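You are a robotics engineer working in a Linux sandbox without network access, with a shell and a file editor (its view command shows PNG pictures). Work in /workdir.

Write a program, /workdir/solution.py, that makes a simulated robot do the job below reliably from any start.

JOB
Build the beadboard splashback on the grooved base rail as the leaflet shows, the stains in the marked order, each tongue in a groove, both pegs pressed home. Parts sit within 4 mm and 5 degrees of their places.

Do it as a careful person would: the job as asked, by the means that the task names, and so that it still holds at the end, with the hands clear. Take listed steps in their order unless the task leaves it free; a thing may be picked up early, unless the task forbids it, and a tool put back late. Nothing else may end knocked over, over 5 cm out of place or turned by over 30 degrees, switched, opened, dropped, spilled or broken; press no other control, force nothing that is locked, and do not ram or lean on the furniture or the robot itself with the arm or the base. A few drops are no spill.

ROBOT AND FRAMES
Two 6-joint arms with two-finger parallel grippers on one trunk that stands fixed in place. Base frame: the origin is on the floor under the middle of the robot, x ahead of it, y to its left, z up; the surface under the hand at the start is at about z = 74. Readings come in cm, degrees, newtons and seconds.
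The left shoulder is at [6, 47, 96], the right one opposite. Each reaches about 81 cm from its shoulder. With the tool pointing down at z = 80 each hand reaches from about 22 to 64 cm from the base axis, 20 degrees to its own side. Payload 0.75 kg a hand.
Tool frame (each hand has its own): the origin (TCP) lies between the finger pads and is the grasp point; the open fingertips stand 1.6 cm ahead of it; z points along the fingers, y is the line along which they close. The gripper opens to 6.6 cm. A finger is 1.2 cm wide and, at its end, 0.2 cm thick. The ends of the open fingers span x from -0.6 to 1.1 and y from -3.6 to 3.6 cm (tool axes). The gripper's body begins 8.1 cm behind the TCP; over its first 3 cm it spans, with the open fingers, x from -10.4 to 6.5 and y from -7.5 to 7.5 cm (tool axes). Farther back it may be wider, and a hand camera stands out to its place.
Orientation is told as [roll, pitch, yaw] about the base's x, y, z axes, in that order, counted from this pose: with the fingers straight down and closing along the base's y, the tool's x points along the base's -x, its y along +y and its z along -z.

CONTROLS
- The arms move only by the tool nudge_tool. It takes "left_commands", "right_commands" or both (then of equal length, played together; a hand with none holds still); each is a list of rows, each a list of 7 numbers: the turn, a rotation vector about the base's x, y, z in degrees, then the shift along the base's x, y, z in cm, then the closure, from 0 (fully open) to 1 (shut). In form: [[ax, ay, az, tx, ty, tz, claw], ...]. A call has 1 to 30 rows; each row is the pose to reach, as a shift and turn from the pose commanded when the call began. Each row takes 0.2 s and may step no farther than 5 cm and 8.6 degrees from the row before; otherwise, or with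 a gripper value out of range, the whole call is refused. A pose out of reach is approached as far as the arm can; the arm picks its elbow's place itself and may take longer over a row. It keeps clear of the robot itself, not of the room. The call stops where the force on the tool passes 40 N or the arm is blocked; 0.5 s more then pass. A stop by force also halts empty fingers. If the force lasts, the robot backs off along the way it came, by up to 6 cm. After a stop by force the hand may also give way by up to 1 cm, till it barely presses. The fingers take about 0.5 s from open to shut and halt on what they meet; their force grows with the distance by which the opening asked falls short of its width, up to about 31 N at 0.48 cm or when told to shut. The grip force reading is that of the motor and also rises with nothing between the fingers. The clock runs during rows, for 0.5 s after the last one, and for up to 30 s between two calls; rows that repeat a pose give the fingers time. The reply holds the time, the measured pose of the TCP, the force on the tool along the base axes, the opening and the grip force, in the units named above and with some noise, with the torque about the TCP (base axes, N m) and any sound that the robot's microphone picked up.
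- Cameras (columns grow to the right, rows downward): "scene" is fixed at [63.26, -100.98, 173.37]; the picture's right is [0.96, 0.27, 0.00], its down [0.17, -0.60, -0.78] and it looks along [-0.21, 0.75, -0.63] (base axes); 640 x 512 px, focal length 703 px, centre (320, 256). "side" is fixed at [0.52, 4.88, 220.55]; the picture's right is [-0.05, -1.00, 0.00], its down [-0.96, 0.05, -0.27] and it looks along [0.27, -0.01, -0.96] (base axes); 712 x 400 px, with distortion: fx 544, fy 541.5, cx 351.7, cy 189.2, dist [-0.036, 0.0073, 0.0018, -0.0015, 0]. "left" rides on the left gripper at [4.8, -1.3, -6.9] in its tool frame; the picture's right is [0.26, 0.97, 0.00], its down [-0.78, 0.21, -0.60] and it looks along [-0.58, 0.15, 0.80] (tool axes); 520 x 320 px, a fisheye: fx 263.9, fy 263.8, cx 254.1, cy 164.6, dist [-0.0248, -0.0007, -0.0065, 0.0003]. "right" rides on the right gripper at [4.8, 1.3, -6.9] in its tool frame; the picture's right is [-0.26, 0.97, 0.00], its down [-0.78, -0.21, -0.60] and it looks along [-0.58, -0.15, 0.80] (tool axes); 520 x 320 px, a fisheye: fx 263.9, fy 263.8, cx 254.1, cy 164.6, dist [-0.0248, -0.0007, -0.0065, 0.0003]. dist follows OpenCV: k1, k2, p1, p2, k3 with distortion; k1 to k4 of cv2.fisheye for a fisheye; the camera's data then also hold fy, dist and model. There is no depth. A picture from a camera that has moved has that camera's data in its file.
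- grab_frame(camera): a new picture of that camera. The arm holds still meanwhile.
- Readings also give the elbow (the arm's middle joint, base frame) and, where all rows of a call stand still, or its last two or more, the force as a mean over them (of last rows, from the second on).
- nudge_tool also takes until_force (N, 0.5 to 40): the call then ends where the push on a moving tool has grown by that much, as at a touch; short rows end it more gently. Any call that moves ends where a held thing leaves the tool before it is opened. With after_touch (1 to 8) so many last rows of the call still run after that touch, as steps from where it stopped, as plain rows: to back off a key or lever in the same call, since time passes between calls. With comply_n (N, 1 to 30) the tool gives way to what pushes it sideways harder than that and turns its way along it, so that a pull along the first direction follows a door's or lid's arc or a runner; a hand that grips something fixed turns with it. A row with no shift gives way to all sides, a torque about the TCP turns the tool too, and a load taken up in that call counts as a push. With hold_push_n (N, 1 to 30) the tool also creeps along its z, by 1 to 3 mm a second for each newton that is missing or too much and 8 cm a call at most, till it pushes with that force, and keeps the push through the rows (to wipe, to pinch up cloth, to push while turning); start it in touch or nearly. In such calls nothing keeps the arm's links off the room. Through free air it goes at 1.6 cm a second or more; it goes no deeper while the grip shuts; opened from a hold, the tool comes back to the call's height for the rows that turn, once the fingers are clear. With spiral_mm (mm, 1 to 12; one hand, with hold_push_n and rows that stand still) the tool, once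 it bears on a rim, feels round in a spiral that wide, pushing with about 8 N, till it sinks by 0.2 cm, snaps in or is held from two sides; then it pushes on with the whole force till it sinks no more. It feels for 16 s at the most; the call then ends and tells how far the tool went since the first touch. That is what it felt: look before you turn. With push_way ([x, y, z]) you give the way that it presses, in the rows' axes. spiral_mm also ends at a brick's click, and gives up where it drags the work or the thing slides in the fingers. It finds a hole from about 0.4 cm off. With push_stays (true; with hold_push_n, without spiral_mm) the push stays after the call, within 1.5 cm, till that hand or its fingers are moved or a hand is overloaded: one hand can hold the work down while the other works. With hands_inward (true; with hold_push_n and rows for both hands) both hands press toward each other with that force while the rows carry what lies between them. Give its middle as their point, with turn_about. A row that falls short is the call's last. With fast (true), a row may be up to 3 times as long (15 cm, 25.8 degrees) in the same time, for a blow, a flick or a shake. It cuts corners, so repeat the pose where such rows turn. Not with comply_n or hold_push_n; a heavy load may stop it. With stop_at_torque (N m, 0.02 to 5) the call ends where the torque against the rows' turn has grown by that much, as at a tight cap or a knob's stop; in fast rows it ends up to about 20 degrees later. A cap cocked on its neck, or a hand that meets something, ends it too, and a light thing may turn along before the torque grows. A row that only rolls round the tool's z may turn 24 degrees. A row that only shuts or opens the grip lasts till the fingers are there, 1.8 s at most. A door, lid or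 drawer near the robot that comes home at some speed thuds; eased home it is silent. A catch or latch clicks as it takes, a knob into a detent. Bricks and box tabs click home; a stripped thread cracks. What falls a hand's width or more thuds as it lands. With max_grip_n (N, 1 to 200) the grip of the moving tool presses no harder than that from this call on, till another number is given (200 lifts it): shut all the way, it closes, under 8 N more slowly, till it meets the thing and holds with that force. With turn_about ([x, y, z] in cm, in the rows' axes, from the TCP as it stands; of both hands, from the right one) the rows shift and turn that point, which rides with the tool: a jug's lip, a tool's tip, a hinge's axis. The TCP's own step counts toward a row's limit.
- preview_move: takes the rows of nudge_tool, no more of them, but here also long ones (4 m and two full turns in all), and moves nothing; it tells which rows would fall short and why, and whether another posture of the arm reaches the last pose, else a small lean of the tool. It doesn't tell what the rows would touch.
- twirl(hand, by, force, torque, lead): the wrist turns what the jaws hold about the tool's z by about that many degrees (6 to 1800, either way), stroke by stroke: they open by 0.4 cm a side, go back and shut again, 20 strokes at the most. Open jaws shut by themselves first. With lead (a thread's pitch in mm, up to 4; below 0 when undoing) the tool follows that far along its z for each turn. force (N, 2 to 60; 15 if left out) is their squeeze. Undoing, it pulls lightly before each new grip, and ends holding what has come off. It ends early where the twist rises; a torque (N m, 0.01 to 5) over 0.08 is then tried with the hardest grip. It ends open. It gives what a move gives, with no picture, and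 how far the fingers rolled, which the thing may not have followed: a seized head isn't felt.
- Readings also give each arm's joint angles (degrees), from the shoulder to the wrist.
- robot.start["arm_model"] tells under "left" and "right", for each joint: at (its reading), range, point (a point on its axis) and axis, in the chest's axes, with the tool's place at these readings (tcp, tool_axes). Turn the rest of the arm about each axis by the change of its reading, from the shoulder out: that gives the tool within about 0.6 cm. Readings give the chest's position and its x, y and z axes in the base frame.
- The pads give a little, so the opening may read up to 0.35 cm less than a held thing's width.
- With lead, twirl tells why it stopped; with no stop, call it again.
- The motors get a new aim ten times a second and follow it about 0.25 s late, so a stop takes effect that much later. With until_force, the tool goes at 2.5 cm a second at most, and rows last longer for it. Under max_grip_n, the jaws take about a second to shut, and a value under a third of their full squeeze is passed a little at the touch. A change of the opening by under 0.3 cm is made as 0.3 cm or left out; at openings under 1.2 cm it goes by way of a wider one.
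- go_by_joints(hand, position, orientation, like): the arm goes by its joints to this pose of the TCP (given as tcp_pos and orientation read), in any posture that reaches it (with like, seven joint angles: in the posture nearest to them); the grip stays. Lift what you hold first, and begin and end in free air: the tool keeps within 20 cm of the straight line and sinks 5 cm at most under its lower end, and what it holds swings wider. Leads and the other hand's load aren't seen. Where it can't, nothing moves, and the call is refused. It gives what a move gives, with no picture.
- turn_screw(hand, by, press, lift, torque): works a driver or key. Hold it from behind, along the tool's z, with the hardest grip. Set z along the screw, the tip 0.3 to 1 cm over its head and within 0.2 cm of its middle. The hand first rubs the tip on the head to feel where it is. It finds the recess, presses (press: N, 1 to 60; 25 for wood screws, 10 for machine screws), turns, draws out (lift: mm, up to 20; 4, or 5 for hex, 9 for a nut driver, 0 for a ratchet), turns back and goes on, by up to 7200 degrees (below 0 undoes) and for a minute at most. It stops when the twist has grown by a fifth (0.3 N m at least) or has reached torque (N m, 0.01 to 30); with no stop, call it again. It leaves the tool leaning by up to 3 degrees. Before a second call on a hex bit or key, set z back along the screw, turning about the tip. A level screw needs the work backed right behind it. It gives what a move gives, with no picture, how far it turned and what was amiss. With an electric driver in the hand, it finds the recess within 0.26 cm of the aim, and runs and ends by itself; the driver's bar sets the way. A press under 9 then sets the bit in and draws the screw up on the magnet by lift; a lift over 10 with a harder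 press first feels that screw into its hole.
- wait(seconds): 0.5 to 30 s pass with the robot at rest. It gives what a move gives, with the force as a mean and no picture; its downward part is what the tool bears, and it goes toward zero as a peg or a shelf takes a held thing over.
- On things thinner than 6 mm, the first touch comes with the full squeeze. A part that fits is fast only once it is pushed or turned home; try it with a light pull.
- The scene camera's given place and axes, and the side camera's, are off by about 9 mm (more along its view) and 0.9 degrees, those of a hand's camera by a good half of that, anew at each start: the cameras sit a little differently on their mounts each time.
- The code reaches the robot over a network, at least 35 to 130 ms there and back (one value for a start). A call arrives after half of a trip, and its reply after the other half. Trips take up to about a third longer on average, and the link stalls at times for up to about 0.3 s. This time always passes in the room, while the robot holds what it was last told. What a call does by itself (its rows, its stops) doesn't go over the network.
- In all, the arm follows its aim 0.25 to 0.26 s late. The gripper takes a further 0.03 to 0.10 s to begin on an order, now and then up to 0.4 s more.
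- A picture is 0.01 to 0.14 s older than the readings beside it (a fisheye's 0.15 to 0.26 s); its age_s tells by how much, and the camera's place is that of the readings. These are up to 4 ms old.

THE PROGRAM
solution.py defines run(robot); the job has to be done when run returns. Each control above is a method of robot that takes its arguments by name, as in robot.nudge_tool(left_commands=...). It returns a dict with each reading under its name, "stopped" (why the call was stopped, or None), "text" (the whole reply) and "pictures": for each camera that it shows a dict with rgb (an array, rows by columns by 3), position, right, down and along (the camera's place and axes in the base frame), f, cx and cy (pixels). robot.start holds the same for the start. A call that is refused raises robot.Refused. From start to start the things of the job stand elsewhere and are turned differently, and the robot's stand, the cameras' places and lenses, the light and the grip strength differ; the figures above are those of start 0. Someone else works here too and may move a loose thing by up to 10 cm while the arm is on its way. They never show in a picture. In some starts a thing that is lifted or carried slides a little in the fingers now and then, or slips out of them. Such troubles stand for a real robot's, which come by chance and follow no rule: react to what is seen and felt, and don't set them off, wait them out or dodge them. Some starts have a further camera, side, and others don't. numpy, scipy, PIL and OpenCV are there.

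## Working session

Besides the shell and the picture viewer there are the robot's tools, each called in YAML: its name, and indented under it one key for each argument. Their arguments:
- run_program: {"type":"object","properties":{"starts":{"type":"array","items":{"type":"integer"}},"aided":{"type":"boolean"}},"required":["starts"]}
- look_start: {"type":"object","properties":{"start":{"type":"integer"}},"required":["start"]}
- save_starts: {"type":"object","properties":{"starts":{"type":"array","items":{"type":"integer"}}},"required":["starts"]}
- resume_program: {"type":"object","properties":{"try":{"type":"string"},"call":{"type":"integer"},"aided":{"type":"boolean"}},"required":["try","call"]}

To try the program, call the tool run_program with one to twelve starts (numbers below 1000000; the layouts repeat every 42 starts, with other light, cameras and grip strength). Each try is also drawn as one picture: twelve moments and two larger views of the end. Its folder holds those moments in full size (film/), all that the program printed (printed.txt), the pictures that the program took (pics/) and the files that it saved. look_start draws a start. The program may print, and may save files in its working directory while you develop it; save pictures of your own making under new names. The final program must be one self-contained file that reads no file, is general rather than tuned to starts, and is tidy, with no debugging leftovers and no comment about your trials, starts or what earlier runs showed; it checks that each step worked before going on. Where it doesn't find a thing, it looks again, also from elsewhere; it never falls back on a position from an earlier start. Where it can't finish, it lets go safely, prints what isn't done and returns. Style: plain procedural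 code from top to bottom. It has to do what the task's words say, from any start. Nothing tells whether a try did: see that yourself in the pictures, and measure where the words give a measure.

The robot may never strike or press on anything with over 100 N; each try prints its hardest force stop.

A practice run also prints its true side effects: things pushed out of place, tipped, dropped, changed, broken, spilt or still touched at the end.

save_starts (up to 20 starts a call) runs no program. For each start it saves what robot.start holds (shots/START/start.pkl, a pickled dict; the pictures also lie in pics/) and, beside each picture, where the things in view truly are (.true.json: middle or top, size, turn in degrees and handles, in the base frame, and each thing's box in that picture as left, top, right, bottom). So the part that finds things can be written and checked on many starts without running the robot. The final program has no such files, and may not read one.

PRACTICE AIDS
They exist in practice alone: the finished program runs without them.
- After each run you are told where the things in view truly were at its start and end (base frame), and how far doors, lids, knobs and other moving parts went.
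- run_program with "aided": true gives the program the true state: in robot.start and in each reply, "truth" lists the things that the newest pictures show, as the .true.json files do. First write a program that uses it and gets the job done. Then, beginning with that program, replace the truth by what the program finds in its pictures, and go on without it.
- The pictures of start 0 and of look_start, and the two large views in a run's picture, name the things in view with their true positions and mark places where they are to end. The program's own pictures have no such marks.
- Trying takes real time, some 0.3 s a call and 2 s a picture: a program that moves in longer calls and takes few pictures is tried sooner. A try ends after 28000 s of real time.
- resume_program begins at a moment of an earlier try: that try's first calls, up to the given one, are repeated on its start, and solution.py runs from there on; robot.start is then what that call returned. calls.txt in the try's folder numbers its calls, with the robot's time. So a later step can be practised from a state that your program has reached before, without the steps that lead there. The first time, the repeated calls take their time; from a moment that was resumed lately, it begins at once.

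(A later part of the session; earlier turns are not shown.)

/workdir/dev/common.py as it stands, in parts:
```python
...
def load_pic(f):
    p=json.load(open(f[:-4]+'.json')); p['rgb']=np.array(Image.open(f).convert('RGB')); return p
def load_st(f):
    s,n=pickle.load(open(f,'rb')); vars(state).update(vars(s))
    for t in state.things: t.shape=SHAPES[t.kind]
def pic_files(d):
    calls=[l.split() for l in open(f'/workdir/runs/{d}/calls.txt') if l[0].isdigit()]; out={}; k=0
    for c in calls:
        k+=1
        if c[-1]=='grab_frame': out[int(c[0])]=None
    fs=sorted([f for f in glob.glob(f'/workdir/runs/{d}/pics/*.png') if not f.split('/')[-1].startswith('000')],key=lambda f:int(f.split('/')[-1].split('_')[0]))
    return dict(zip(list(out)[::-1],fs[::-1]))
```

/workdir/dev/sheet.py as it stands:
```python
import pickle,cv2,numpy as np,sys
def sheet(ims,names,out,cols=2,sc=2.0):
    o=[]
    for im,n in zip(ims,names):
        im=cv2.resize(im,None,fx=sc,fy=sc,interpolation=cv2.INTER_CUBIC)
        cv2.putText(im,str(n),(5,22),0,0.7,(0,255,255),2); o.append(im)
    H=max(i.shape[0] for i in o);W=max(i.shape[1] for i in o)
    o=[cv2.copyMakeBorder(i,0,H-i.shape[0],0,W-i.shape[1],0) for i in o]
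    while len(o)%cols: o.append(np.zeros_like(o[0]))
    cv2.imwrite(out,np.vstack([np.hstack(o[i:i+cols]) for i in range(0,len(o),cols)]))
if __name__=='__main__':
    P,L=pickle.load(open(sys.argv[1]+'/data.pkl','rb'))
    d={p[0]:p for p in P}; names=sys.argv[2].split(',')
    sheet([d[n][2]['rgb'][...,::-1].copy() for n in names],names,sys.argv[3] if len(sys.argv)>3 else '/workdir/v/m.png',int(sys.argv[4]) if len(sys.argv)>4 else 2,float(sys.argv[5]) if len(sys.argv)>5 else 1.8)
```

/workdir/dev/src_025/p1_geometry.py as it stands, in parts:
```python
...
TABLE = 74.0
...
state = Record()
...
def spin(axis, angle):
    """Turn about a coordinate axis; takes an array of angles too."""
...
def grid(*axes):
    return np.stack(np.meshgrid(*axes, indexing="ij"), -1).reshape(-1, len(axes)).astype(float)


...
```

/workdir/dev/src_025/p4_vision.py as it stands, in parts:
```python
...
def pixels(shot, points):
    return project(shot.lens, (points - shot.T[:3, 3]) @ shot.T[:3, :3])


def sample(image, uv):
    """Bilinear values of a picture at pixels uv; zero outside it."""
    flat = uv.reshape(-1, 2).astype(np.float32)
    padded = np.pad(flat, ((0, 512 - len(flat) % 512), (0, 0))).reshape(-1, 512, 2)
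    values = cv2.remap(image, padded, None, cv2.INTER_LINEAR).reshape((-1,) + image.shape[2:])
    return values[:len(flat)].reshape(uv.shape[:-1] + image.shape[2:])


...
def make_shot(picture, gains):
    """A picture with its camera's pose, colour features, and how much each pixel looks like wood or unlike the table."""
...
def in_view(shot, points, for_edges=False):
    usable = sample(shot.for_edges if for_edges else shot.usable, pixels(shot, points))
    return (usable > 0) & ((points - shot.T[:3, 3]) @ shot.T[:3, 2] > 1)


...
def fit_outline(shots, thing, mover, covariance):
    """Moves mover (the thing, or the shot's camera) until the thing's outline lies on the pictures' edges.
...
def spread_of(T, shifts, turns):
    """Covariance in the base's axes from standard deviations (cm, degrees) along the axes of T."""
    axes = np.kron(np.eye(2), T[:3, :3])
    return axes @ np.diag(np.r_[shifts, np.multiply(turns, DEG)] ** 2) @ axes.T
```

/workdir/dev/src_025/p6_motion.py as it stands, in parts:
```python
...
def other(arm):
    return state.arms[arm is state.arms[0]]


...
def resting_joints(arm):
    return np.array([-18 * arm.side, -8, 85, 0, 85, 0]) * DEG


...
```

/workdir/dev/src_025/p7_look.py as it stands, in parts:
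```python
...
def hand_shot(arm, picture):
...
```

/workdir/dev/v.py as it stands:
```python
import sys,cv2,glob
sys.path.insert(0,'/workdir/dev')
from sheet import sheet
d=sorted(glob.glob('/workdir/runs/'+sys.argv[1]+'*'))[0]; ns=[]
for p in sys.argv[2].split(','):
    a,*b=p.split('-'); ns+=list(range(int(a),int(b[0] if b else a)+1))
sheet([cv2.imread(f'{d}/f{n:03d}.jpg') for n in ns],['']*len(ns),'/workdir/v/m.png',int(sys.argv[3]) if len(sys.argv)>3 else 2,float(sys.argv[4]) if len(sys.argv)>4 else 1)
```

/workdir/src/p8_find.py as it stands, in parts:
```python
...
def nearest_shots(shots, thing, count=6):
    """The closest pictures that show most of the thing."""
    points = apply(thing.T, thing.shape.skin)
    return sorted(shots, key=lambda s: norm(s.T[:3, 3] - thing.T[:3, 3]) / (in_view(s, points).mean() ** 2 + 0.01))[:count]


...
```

View /workdir/runs/026_start5/film.png

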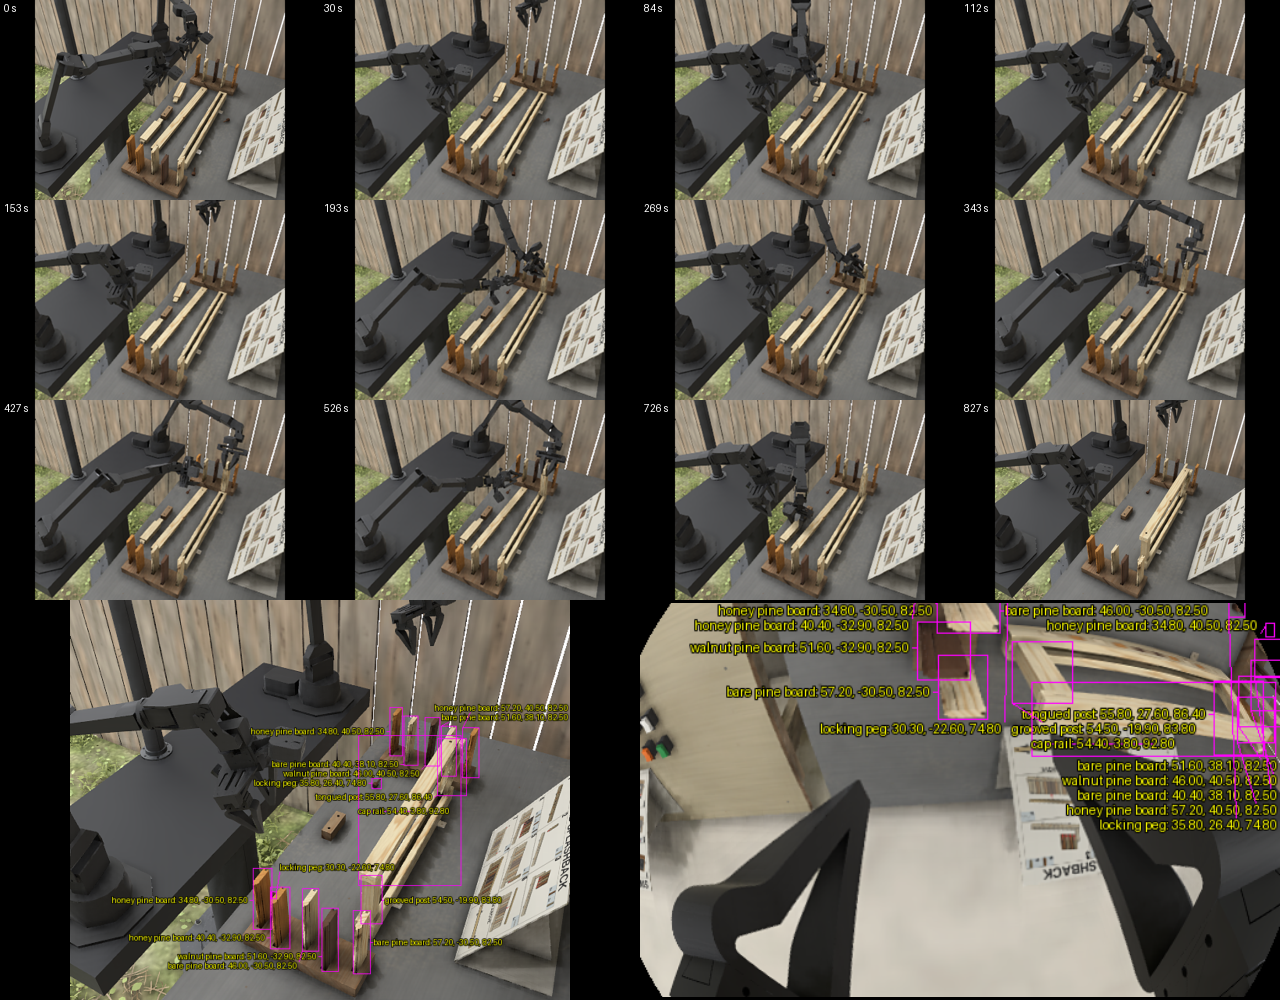

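```bash
cd /workdir; sed -n 1,41p runs/026_start5/log.txt | cut -c1-200 | grep -v "peg" | head -24; sed -n 226,262p runs/026_start5/log.txt | cut -c1-170; python3 dev/v.py 026_start5 21,23,24,29,38,80 2 0.8
```

```text
[0s c0] > build .
[50s c26] find cap@[ -1.9 -13.    1.1] True [1]
[50s c26] find grooved post@[ 14.2 -21.7   1.3] True [2]
[50s c26] find grooved post@[-18.7 -22.6   1.3] True [3]
[66s c28] saved s01
[66s c28] > settle_groove grooved post@[ 14.2 -21.7   1.3]
[68s c30] fit grooved post table [6] 0.60 L128 [ 0.03  0.   -0.06 -0.   -0.02  0.  ]
[68s c30] fit grooved post table [7] 0.59 L128 [ 0.04 -0.   -0.12 -0.   -0.01  0.  ]
[68s c30] groove -1.0 0.5443144 8
[68s c30] saved s02
[68s c30] > settle_tongue tongued post@[-18.7 -22.6   1.3]
[72s c32] fit tongued post table [9] 0.66 L105 [-0.26  0.01  0.08 -0.    0.23  0.02]
[72s c32] fit tongued post table [10] 0.66 L105 [-0.26  0.01  0.08  0.    0.24  0.02]
[76s c34] fit tongued post table [11] 0.65 L106 [ 0.08  0.    0.01 -0.    0.06  0.01]
[76s c34] fit tongued post table [12] 0.65 L106 [ 0.08  0.    0.02 -0.    0.09  0.01]
[76s c34] fit tongued post table [13, 14] 0.66 L212 [-0.08  0.01 -0.    0.01 -0.03  0.03]
[76s c34] fit tongued post table [15, 16] 0.67 L212 [ 0.   -0.   -0.   -0.01  0.02 -0.02]
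[76s c34] turned True
[76s c34] marks ['bare', 'honey', 'bare', 'honey', 'walnut', 'walnut', 'honey', 'bare', 'honey', 'bare']
[76s c34] things fixture@[0. 0. 0.]:fixed board/honey@[-36.5 -19.7   8.5]:rack board/bare@[-34.1 -14.1   8.5]:rack board/walnut@[-36.5  -8.5   8.5]:rack board/bare@[-34.1  -2.9   8.5]:rack board/honey
[76s c34] saved s03
[76s c34] saved s04
[97s c41]   shut [ 0.18 -0.2   0.25 -0.01  0.18 -0.08] [3.71]
[112s c48] saved s05
[613s c336] > stand_post tongued post@[-23.9  -0.5  15.8] -1
[613s c336] > hand_over left . .
[624s c339] fit tongued post hand [227] 0.54 L40 [ 0.03  0.45 -0.28  2.64  1.26 -1.37]
[624s c339] fit tongued post hand [228] 0.47 L40 [-0.18  0.4  -0.23  2.16  3.05 -1.09]
[624s c339] fit tongued post hand [229] 0.54 L35 [-0.28  0.38 -0.31  1.96  3.98 -0.93]
[630s c342] fit tongued post hand [230] 0.67 L66 [ 0.22  0.23 -0.03  1.42 -2.04 -0.8 ]
[630s c342] fit tongued post hand [231] 0.76 L66 [ 0.17  0.23  0.04  1.29 -3.1  -0.87]
[630s c342] fit tongued post hand [232] 0.67 L67 [ 0.18  0.24 -0.17  1.26 -3.59 -0.92]
[635s c345]   shut [-0.21 -0.1  -0.2  -0.04  0.    0.38] [2.58]
[643s c348] > hand_over right . .
[645s c350] fit tongued post hand [233] 0.71 L67 [ 0.29 -0.   -0.1  -0.17 -1.77 -0.15]
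[645s c350] fit tongued post hand [234] 0.62 L55 [ 0.92 -0.02  0.08 -0.26  5.01 -0.16]
[645s c350] fit tongued post hand [235] 0.63 L57 [ 0.9  -0.01  0.24 -0.31  3.82 -0.42]
[650s c352] fit tongued post hand [236] 0.65 L45 [ 0.03 -0.13  0.16  1.69 -0.1   0.82]
[650s c352] fit tongued post hand [237] 0.66 L45 [ 0.02 -0.13  0.22  1.61 -0.17  0.83]
[650s c352] fit tongued post hand [238] 0.50 L53 [-0.05 -0.07  2.13  0.82  0.1   0.4 ]
[655s c355]   shut [ 0.12 -0.    0.04  0.04  0.21  0.07] [2.52]
[678s c364] fit tongued post hand [239, 240] 0.65 L180 [ 0.14  0.    0.25  0.12 -0.72  0.02]
[678s c364] fit tongued post hand [241, 242] 0.67 L179 [ 0.14 -0.    0.27  0.08 -0.73  0.14]
[678s c364] fit tongued post hand [243, 244] 0.68 L179 [ 0.14 -0.    0.27  0.07 -0.74  0.14]
[686s c368]   follow False [ 0.35 -0.61  1.38 -1.23 -1.28  0.02] [ 1.8  0.1 13.5]
[686s c369] fit tongued post hand [245] 0.91 L110 [-0.29 -0.15 -0.05 -1.04  3.36  1.25]
[691s c374] fit tongued post hand [246, 247] 0.63 L162 [ 0.09 -0.    0.11 -0.37 -1.17  0.37]
[691s c374] fit tongued post hand [248, 249] 0.64 L162 [ 0.11 -0.02  0.14 -0.54 -1.29  0.52]
[691s c374] fit tongued post hand [250, 251] 0.62 L162 [ 0.1  -0.02  0.13 -0.52 -1.29  0.43]
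[699s c378]   follow True [-0.16 -0.35  0.44 -0.41  0.01  0.08] [2.9 0.2 6.6]
[699s c379] fit tongued post hand [252] 0.88 L107 [-0.1  -0.08 -0.08 -0.52  1.33  0.9 ]
[702s c382] fit tongued post panel [253] 0.80 L119 [ 0.06 -0.08  0.12  0.41  0.06  0.03]
[702s c382] inspect tongued post [0.1  0.12 0.41]
[702s c382] saved s07
[702s c382] > stand_post grooved post@[ 14.1 -21.7   1.3] 1
[710s c383] > pick_up left grooved post@[ 14.1 -21.7   1.3] .
[721s c387] fit grooved post table [254] 0.72 L100 [-0.03 -0.01  0.08 -0.   -0.07  0.01]
[721s c387] fit grooved post table [255] 0.73 L100 [-0.03 -0.    0.08 -0.   -0.07  0.  ]
[726s c390]   shut [ 0.16  0.07 -0.02 -0.11  0.08  0.11] [3.54]
[728s c391] > hand_over left . .
[731s c393] fit grooved post hand [256] 0.96 L90 [ 0.05 -0.04  0.22 -0.23 -0.96  0.18]
```

View /workdir/v/m.png

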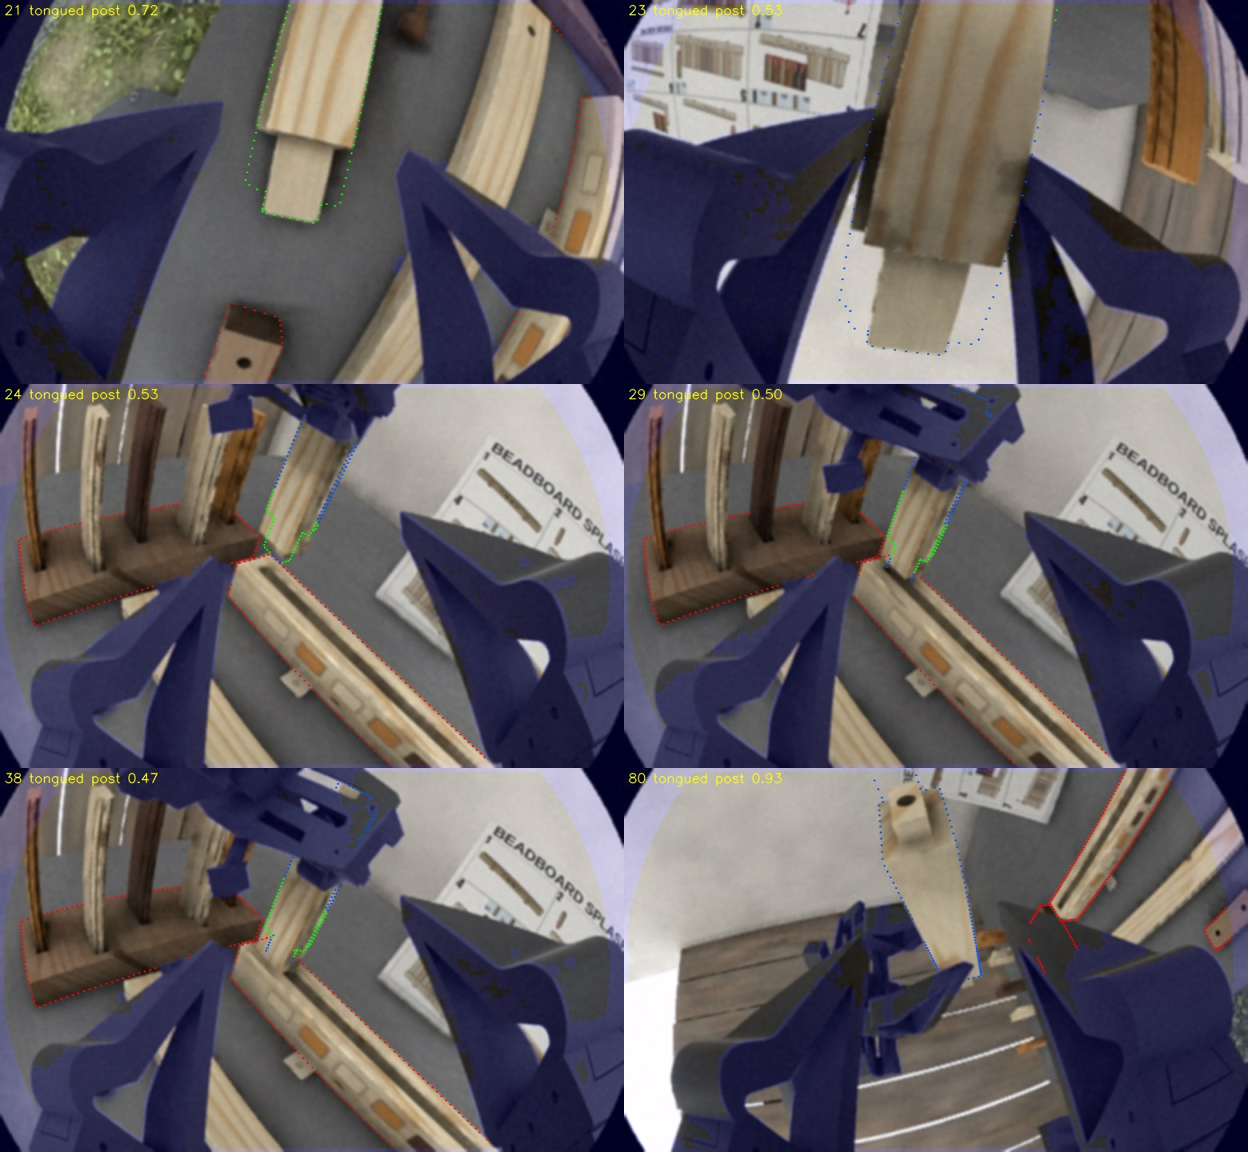

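```bash
cd /workdir; cat > dev/t40.py <<'EOF'
exec(open('/workdir/dev/common.py').read())
import os
def survey_shots(d):
    load_st(f'/workdir/runs/{d}/s01.pkl')
    fs=sorted([f for f in glob.glob(f'/workdir/runs/{d}/pics/*.png') if f.split('_')[-1][:-4] in('left','right')],key=lambda f:int(f.split('/')[-1].split('_')[0]))[:14]
    shots=[]
    for f in fs:
        arm=state.arms[int('right' in f.split('/')[-1])]; o=other(arm); o.joints=resting_joints(o); arm.width=6.6
        shots.append(hand_shot(arm,load_pic(f)))
    return shots
if __name__=='__main__':
  for d in sys.argv[1:]:
    shots=survey_shots(d); out=[]
    for t in state.things:
        if t.kind in('grooved post','peg') and t.where=='table':
            T=t.T; r=[]; t.where='lost'
            for end in(0,np.pi):
                t.T=T@spin(1,end); doubt=spread_of(np.eye(4),(.25,.25,.03),(.2,.2,4 if t.kind=='peg' else 1.2))
                r.append(fit_outline(nearest_shots(shots,t),t,t,doubt).share)
            t.T=T; t.where='table'; out.append(f'{t.kind[:3]} {r[0]:.2f}/{r[1]:.2f}')
    print(d,*out,flush=True)
EOF
export OMP_NUM_THREADS=1; ls -d runs/02[56]_* | sed 's/runs\///' | xargs -P2 -n4 python3 dev/t40.py; for s in 3 12; do grep -B12 "slipped" runs/026_start$s/log.txt | cut -c1-170 | head -16; done; grep -B5 "missed" runs/026_start66/log.txt | cut -c1-170
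```

```text
025_start67 gro 0.83/0.70 gro 0.80/0.62 peg 0.88/0.25 peg 0.83/0.31
025_start44 gro 0.88/0.68 gro 0.74/0.55 peg 0.72/0.29 peg 0.73/0.27
025_start74 gro 0.88/0.71 gro 0.76/0.55 peg 0.84/0.45 peg 0.79/0.21
025_start50 gro 0.88/0.67 gro 0.84/0.67 peg 0.65/0.23 peg 0.61/0.19
025_start59 gro 0.94/0.73 gro 0.66/0.50 peg 0.87/0.35 peg 0.70/0.07
025_start83 gro 0.85/0.64 gro 0.78/0.61 peg 0.85/0.31 peg 0.73/0.20
025_start66 gro 0.83/0.65 gro 0.79/0.64 peg 0.84/0.28 peg 0.76/0.22
025_start94 gro 0.92/0.68 gro 0.77/0.56 peg 0.83/0.31 peg 0.74/0.32
026_start12 gro 0.91/0.70 gro 0.74/0.56 peg 0.85/0.33 peg 0.87/0.23
026_start66 gro 0.84/0.66 gro 0.79/0.64 peg 0.87/0.26 peg 0.78/0.21
026_start3 gro 0.90/0.72 gro 0.62/0.46 peg 0.91/0.29 peg 0.88/0.27
026_start7 gro 0.90/0.72 gro 0.79/0.58 peg 0.91/0.29 peg 0.85/0.32
026_start83 gro 0.88/0.65 gro 0.81/0.63 peg 0.84/0.31 peg 0.68/0.18
026_start48 gro 0.90/0.68 gro 0.73/0.52 peg 0.82/0.21 peg 0.71/0.30
026_start5 gro 0.91/0.70 gro 0.57/0.71 peg 0.86/0.32 peg 0.77/0.31
[390s c147]   shut [ 0.06 -0.03  0.02 -0.03  0.08  0.09] [2.52]
[408s c155] fit tongued post hand [47, 48] 0.85 L195 [ 0.14 -0.1  -0.05 -0.36 -0.04  1.02]
[416s c159]   follow True [-0.   -0.03  0.31 -0.15 -0.02 -0.04] [ 0.5 -1.4  6.3]
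[416s c160] fit tongued post hand [49] 0.92 L101 [-0.01 -0.04 -0.08 -0.2  -0.06  0.47]
[419s c163] fit tongued post panel [50] 0.94 L119 [ 0.06 -0.07  0.07  0.36  0.29  0.07]
[419s c163] inspect tongued post [0.09 0.07 0.47]
[419s c163] saved s07
[419s c163] > stand_post grooved post@[ 16.8 -20.9   1.3] 1
[428s c164] > pick_up left grooved post@[ 16.8 -20.9   1.3] .
[437s c168] fit grooved post table [51] 0.84 L92 [-0.14 -0.02  0.18 -0.01 -0.09 -0.01]
[442s c171]   shut [ 0.1  -0.    0.02 -0.28 -0.2  -0.31] [3.52]
[444s c172] STOP stopped in row 5 (left hand): the held thing left the tool; the commanded pose is now the measured one
[444s c172]   !! pick_up Setback the grooved post slipped out of the fingers ['pick_up:1491', 'straight:874', 'glide:2454', 'glide:835', 'send:813']
[180s c74] fit tongued post hand [31] 0.71 L97 [-0.02  0.01  0.16  0.05 -0.02  0.33]
[180s c74] fit tongued post hand [32] 0.72 L97 [-0.02  0.01  0.16  0.04 -0.01  0.34]
[184s c77] fit tongued post panel [33] 0.79 L112 [ 0.01  0.01  0.05 -0.1   0.09  0.01]
[184s c77] fit tongued post panel [34] 0.79 L112 [ 0.01  0.01  0.05 -0.09  0.08  0.12]
[184s c77] inspect tongued post [0.02 0.05 0.14]
[184s c77] saved s07
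[184s c77] > stand_post grooved post@[ 16.  -21.    1.3] 1
[199s c79] > pick_up left grooved post@[ 16.  -21.    1.3] .
[208s c83] fit grooved post table [35] 0.95 L105 [-0.04 -0.02  0.11  0.02 -0.22  0.  ]
[212s c86]   shut [ 0.1   0.06 -0.02 -0.14 -0.   -0.28] [3.52]
[214s c87] > hand_over left . .
[216s c88] STOP stopped in row 6 (left hand): the held thing left the tool; the commanded pose is now the measured one
[216s c88]   !! hand_over Setback the grooved post slipped out of the fingers ['hand_over:1531', 'travel:856', 'glide:2454', 'glide:835', 'send:813']
[406s c176] fit grooved post hand [51] 0.38 L59 [-0.   -0.6  -0.47  2.78 -0.04  0.01]
[406s c176] fit grooved post hand [52] 0.39 L63 [ 0.   -0.43 -0.78  0.39 -0.07  0.05]
[411s c179] fit grooved post hand [53] 0.31 L34 [-0.07  0.35  0.3  -2.46 -1.1   0.78]
[411s c179] fit grooved post hand [54] 0.35 L48 [-0.03  0.52  0.68 -7.49 -0.5   0.22]
[411s c179] fit grooved post hand [55] 0.32 L51 [ -0.01   0.02   0.96 -14.23  -0.1   -0.  ]
[420s c184]   !! hand_over Setback the fingers missed the grooved post ['hand_over:1533', 'close_on:1461']
--
[427s c187] fit grooved post hand [57] 0.28 L60 [-0.    0.24 -0.46  0.91 -0.53  0.37]
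[427s c187] fit grooved post hand [58] 0.30 L58 [-0.    0.27 -0.54  1.12 -0.52  0.38]
[431s c189] fit grooved post hand [59] 0.40 L45 [ 0.01 -0.07 -0.01 -0.1   0.2  -0.25]
[431s c189] fit grooved post hand [60] 0.56 L48 [-0.05  0.65  1.25  3.19 -0.43  0.03]
[431s c189] fit grooved post hand [61] 0.35 L79 [-0.01 -0.65  1.16 17.92  0.04  0.12]
[441s c194]   !! hand_over Setback the fingers missed the grooved post ['hand_over:1533', 'close_on:1461']
```

```bash
cd /workdir; sed -n '/> stand_post grooved/,/> put_cap/p' runs/026_start66/log.txt | cut -c1-150 | head -50; python3 dev/v.py 026_start66 49,50,53,55,56,60 2 0.8
```

```text
[377s c165] > stand_post grooved post@[ 19.  -22.9   1.3] 1
[385s c166] > pick_up left grooved post@[ 19.  -22.9   1.3] .
[396s c170] fit grooved post table [48] 0.45 L76 [ 0.31 -0.01  0.01 -0.01 -0.32 -0.01]
[396s c170] fit grooved post table [49] 0.45 L79 [ 0.31 -0.01 -0.31 -0.01 -0.25 -0.02]
[401s c173]   shut [ 0.13 -0.01 -0.06 -0.27  0.31 -0.03] [3.54]
[403s c174] > hand_over left . .
[406s c176] fit grooved post hand [50] 0.27 L55 [ 0.   -0.56  0.01  2.17  0.03 -0.03]
[406s c176] fit grooved post hand [51] 0.38 L59 [-0.   -0.6  -0.47  2.78 -0.04  0.01]
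[406s c176] fit grooved post hand [52] 0.39 L63 [ 0.   -0.43 -0.78  0.39 -0.07  0.05]
[411s c179] fit grooved post hand [53] 0.31 L34 [-0.07  0.35  0.3  -2.46 -1.1   0.78]
[411s c179] fit grooved post hand [54] 0.35 L48 [-0.03  0.52  0.68 -7.49 -0.5   0.22]
[411s c179] fit grooved post hand [55] 0.32 L51 [ -0.01   0.02   0.96 -14.23  -0.1   -0.  ]
[420s c184]   !! hand_over Setback the fingers missed the grooved post ['hand_over:1533', 'close_on:1461']
[420s c184] > recover
[424s c185] > stand_post grooved post@[ -3.7 -19.5  35.5] 1
[424s c185] > hand_over left . .
[427s c187] fit grooved post hand [56] 0.36 L58 [ 0.01  0.11  0.07 -1.21  0.2  -0.15]
[427s c187] fit grooved post hand [57] 0.28 L60 [-0.    0.24 -0.46  0.91 -0.53  0.37]
[427s c187] fit grooved post hand [58] 0.30 L58 [-0.    0.27 -0.54  1.12 -0.52  0.38]
[431s c189] fit grooved post hand [59] 0.40 L45 [ 0.01 -0.07 -0.01 -0.1   0.2  -0.25]
[431s c189] fit grooved post hand [60] 0.56 L48 [-0.05  0.65  1.25  3.19 -0.43  0.03]
[431s c189] fit grooved post hand [61] 0.35 L79 [-0.01 -0.65  1.16 17.92  0.04  0.12]
[441s c194]   !! hand_over Setback the fingers missed the grooved post ['hand_over:1533', 'close_on:1461']
[441s c194] > recover
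[441s c194] > set_aside grooved post@[ -3.3 -19.8  36.3]
[441s c194] > lay_down grooved post@[ -3.3 -19.8  36.3] . .
[462s c200] fit grooved post table [62] 0.40 L77 [ 0.14 -0.01 -0.05 -0.    0.05 -0.  ]
[462s c200] fit grooved post table [63] 0.44 L73 [ 0.13 -0.01 -0.64 -0.    0.03 -0.01]
[462s c200] > search grooved post@[-18.  -23.1   1.3]
[483s c209] find grooved post@[-13.7 -24.3   1.3] True [64]
[483s c209] > settle_groove grooved post@[-13.7 -24.3   1.3]
[492s c211] fit grooved post table [65] 0.99 L115 [-0.03 -0.02  0.01  0.02  0.08  0.01]
[492s c211] groove 1.0 -0.23818111 66
[500s c214] fit grooved post table [67] 0.97 L116 [ 0.06 -0.    0.    0.   -0.17 -0.  ]
[500s c214] groove -1.0 0.397691 68
[507s c215] > stand_post grooved post@[-13.7 -24.3   1.3] 1
[507s c215] > pick_up left grooved post@[-13.7 -24.3   1.3] .
[515s c218] fit grooved post table [69] 0.72 L114 [-0.01  0.01 -0.02  0.    0.09  0.  ]
[515s c218] fit grooved post table [70] 0.72 L114 [-0.01  0.01 -0.02  0.    0.08  0.  ]
[519s c221]   shut [ 0.    0.03  0.01  0.11 -0.27  0.57] [3.54]
[521s c222] > hand_over left . .
[530s c225] fit grooved post hand [71] 0.94 L102 [ 0.01 -0.03 -0.03 -0.27 -1.09  0.04]
[533s c227] fit grooved post hand [72] 0.83 L33 [-0.03  0.07  0.16 -0.52 -0.63  0.13]
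[538s c230]   shut [-0.03  0.01 -0.21 -0.16  0.38  0.09] [2.55]
[559s c238] fit grooved post hand [73, 74] 0.85 L133 [-0.06  0.07  0.08  0.89  0.68  0.38]
[569s c244]   follow True [ 0.06  0.03  0.39  0.25 -0.19 -0.37] [8.6 2.1 6.9]
[569s c245] fit grooved post hand [75] 0.89 L73 [ 0.03 -0.04 -0.17 -0.26 -0.34 -0.03]
[573s c248] fit grooved post panel [76] 0.91 L89 [ 0.03  0.01  0.01 -0.08  0.09  0.01]
[573s c248] inspect grooved post [0.03 0.01 0.12]
[573s c248] saved s08
```

View /workdir/v/m.png

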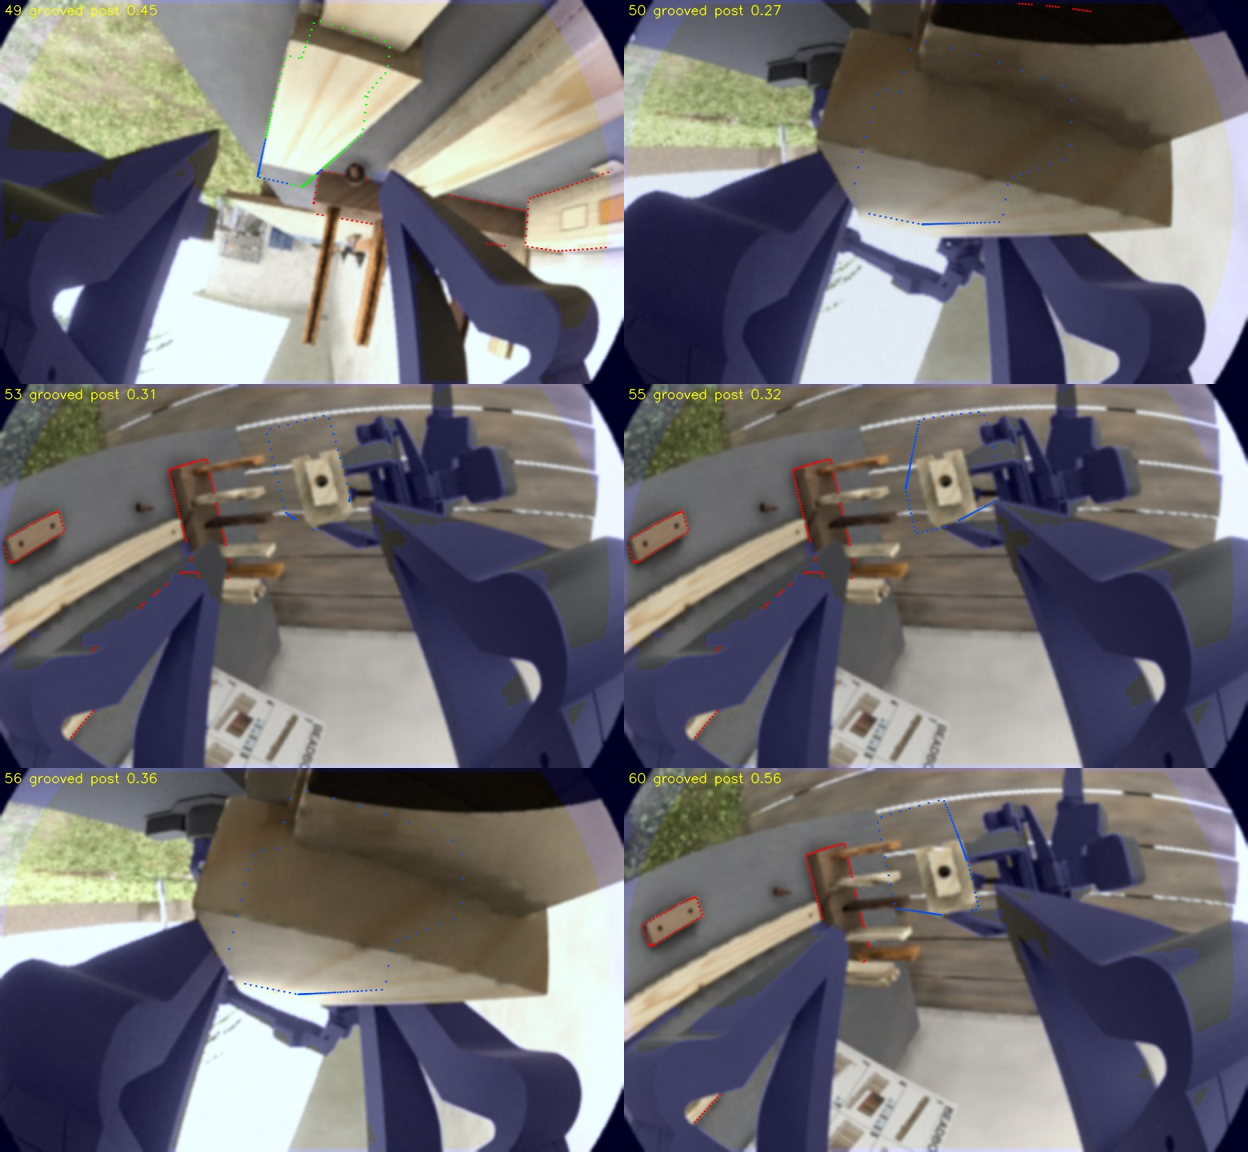

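```bash
cd /workdir; cat > dev/t41.py <<'EOF'
import glob,re,collections
S=collections.defaultdict(list)
for f in sorted(glob.glob('/workdir/runs/02[5-9]_*/log.txt')+glob.glob('/workdir/runs/03*/log.txt')):
    last=None;cur=[]
    for l in open(f):
        m=re.match(r'\[(\d+)s c(\d+)\] fit (.*?) (table|rack|hand|panel) \[(.*?)\] ([\d.]+) L(\d+)',l)
        key=(m[2],m[3],m[4],m[5].count(',')+1) if m else None
        if key!=last and cur:
            b=max(cur); S[last[1:]].append((b[0],f.split('/')[3][1:3]+'/'+f.split('start')[1].split('/')[0]+':'+b[1])); cur=[]
        last=key
        if m: cur.append((float(m[6]),m[5].split(',')[0]))
for k in sorted(S):
    v=sorted(S[k]); print(k,len(v),'med',v[len(v)//2][0],[f'{a}@{b}' for a,b in v[:7] if a<.62])
EOF
python3 dev/t41.py
```

```text
('board', 'hand', 1) 189 med 0.9 ['0.3@25/74:85', '0.31@25/74:66', '0.36@25/74:74', '0.44@25/66:135', '0.45@25/66:151', '0.47@25/59:94', '0.54@25/66:145']
('board', 'hand', 2) 154 med 0.78 ['0.41@25/66:131', '0.44@25/59:88', '0.5@25/74:63', '0.54@25/59:50', '0.54@25/74:72', '0.54@26/3:20', '0.55@25/66:140']
('board', 'panel', 1) 92 med 0.96 ['0.48@25/44:117', '0.5@25/59:71', '0.55@25/94:141', '0.58@25/83:69', '0.6@25/66:108', '0.61@25/50:79']
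('board', 'rack', 1) 84 med 0.91 ['0.47@25/74:125', '0.56@25/59:49', '0.61@26/66:15']
('cap', 'hand', 2) 21 med 0.9 []
('cap', 'panel', 2) 7 med 0.88 []
('cap', 'table', 1) 12 med 1.0 []
('cap', 'table', 2) 14 med 0.97 []
('grooved post', 'hand', 1) 53 med 0.9 ['0.35@26/66:54', '0.36@26/66:56', '0.39@26/66:52', '0.56@26/66:60', '0.6@25/44:143']
('grooved post', 'hand', 2) 17 med 0.84 []
('grooved post', 'panel', 1) 14 med 0.93 []
('grooved post', 'table', 1) 44 med 0.91 ['0.38@26/3:6', '0.39@25/50:7', '0.39@25/74:7', '0.39@26/7:7', '0.4@26/3:54', '0.43@26/12:6', '0.44@26/66:63']
('peg', 'hand', 2) 44 med 0.63 ['0.36@25/94:194', '0.47@25/66:188', '0.48@25/74:169', '0.5@25/59:141', '0.51@25/59:137', '0.54@25/74:181', '0.55@25/74:177']
('peg', 'panel', 1) 32 med 0.99 ['0.55@25/59:133']
('peg', 'table', 1) 66 med 0.73 ['0.0@25/83:122', '0.26@26/3:39', '0.34@25/50:174', '0.35@25/66:195', '0.36@25/59:136', '0.41@25/44:56', '0.42@25/67:29']
('tongued post', 'hand', 1) 89 med 0.85 ['0.21@25/44:73', '0.37@25/44:68', '0.44@26/5:58', '0.46@26/5:65', '0.49@26/5:48', '0.51@26/5:31', '0.51@26/5:40']
('tongued post', 'hand', 2) 41 med 0.68 ['0.53@26/5:23', '0.54@26/5:123', '0.54@26/5:152', '0.55@26/5:130', '0.57@26/5:143', '0.59@26/5:161', '0.59@26/5:166']
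('tongued post', 'panel', 1) 14 med 0.79 ['0.45@25/44:75']
('tongued post', 'table', 1) 50 med 0.89 ['0.54@25/59:27']
('tongued post', 'table', 2) 15 med 0.89 []
```

```bash
cd /workdir; cat > dev/v2.py <<'EOF'
import sys,cv2,numpy as np,glob
ims=[]
for a in sys.argv[3:]:
    r,rest=a.split('/'); s,n=rest.split(':'); im=cv2.imread(f'/workdir/runs/{int(r):03d}_start{s}/f{int(n):03d}.jpg'); cv2.putText(im,a,(5,40),0,.6,(0,255,255),1,cv2.LINE_AA); ims.append(im)
c=int(sys.argv[1]); sc=float(sys.argv[2])
while len(ims)%c: ims.append(ims[0]*0)
m=np.vstack([np.hstack(ims[i:i+c]) for i in range(0,len(ims),c)]); cv2.imwrite('/workdir/v/m.png',cv2.resize(m,None,fx=sc,fy=sc,interpolation=cv2.INTER_AREA))
EOF
python3 dev/v2.py 3 0.62 26/3:6 25/50:7 26/7:7 26/3:54 25/59:27 25/44:73 25/44:75 25/44:68 26/3:39
```

```text
(no output)
```

View /workdir/v/m.png

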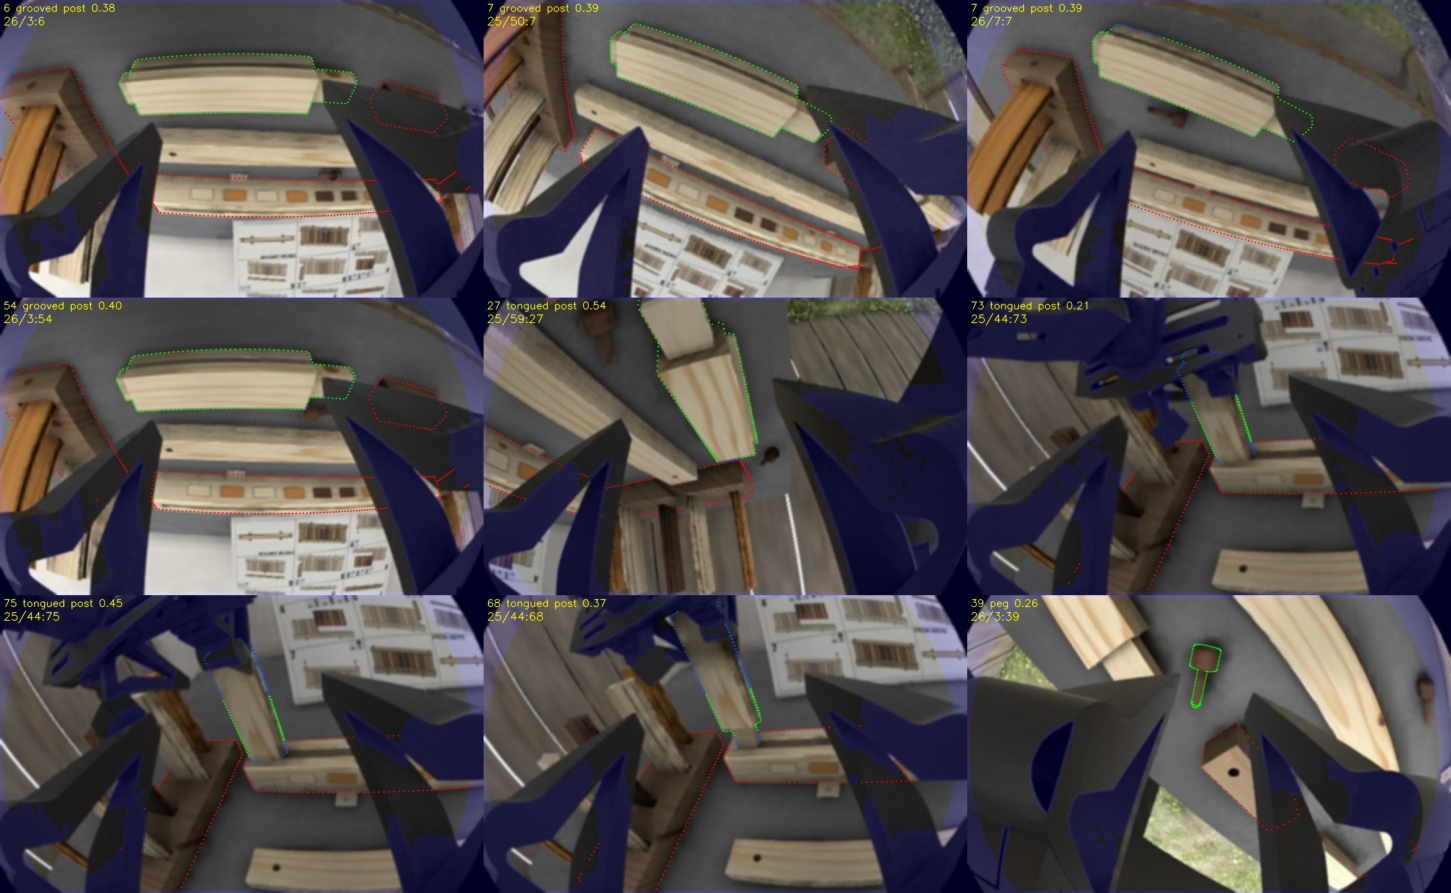

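```bash
cd /workdir; cat > dev/t42.py <<'EOF'
exec(open('/workdir/dev/common.py').read())
def all_pics(d): return sorted([f for f in glob.glob(f'/workdir/runs/{d}/pics/*.png') if f.split('_')[-1][:-4] in('left','right')],key=lambda f:int(f.split('/')[-1].split('_')[0]))
if __name__=='__main__':
  for d in sys.argv[1:]:
    load_st(f'/workdir/runs/{d}/s01.pkl'); out={'left':[],'right':[]}
    for f in all_pics(d)[:44]:
        arm=state.arms[int('right' in f.split('/')[-1])]; s=make_shot(load_pic(f),arm.gains)
        w=(s.rgb[...,0]-s.rgb[...,2])/(s.rgb.sum(2)+40)
        spots=grid(np.arange(32,66,1.),np.arange(-45,45,1.),[TABLE]); uv=pixels(s,spots[in_view(s,spots)])
        if len(uv)>100: out[arm.name].append(int(1000*np.percentile(sample(w,uv),25)))
    print(d,out)
EOF
python3 dev/t42.py 026_start3 025_start50 026_start7 025_start44 025_start83 026_start5
```

```text
026_start3 {'left': [0, 1, -2, 1, 3, 4, 5, 0, 3, -2, 0, -1, -9, 0, 2, 0, 3, 3, 6, 5, -1, 1, 2, 2, 3, -4, 6], 'right': [-1, -2, -8, -1, -1, -1, -2, 6, 0, 1, -5, -7, 0, -1, 8, 0, 0]}
025_start50 {'left': [3, 3, 2, 1, 1, 1, 12, 0, 0, 79, 7, 2, -5, 9, 16, 4, 5, 122, -1, 4, 1, 4, 4, 11], 'right': [3, 3, 2, 0, 1, 1, 11, 10, 3, 2, 7, 0, -3, -2, 0, -7, 5]}
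026_start7 {'left': [0, 1, 2, 0, -1, 0, 5, 1, -8, 6, 2, -2, 0, -5, 3, 0, 79, 74, 74, 74, 1, 28], 'right': [0, 1, 0, 0, 1, 0, 2, 4, 31, 2, 0, 0, 0, -7, -1, -1, 0]}
025_start44 {'left': [-1, 1, 0, 0, 2, -2, 25, 0, -3, 24, 2, 2, 50, 7, 7, 6], 'right': [0, 0, 4, 0, -1, -2, 5, 7, -1, 1, 0, 2, 7, 16, 12, 5, 11, 9, 5, -1, -12, 5, 0, 0, -8, -3, -9]}
025_start83 {'left': [-2, -4, 9, -1, 0, -4, 18, 3, -4, -5, -3, -5, 11, 6, -1, 0, -1, 70, -6, 1, 0, -3, 16, 115, 0], 'right': [-2, -2, -4, -2, -1, -1, 3, 4, 0, 0, 0, 0, 0, 0, 3, 3, 20, 36]}
026_start5 {'left': [0, 0, 0, 1, 2, 0, 3, 1, 0, 1, 0, 0, 1, -5], 'right': [0, 0, 0, 0, 2, 0, 11, 4, 6, -7, 5, 4, 4, 4, 5, 4, 4, 5, 4, 4, 5, 5, 1, 16]}
```

```bash
cd /workdir; cat > dev/t43.py <<'EOF'
exec(open('/workdir/dev/common.py').read())
import re
def pic_of(d,n):
    for l in open(f'/workdir/runs/{d}/log.txt'):
        m=re.match(r'\[(\d+)s c(\d+)\] fit .*?\[(.*?)\]',l)
        if m and n in map(int,m[3].split(',')): return pic_files(d)[int(m[2])]
ims=[]
for d,n in(('026_start3',6),('026_start3',39),('025_start44',73)):
    load_st(f'/workdir/runs/{d}/s01.pkl'); f=pic_of(d,n); arm=state.arms[int('right' in f.split('/')[-1])]; s=make_shot(load_pic(f),arm.gains)
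    w=(s.rgb[...,0]-s.rgb[...,2])/(s.rgb.sum(2)+40)
    ims.append(np.hstack([np.clip(s.rgb[...,::-1],0,255).astype(np.uint8),cv2.applyColorMap(np.clip(w/.2*255,0,255).astype(np.uint8),cv2.COLORMAP_JET),cv2.cvtColor((s.solid*255).astype(np.uint8),8)]))
cv2.imwrite('/workdir/v/m.png',np.vstack(ims))
EOF
python3 dev/t43.py
```

```text
(no output)
```

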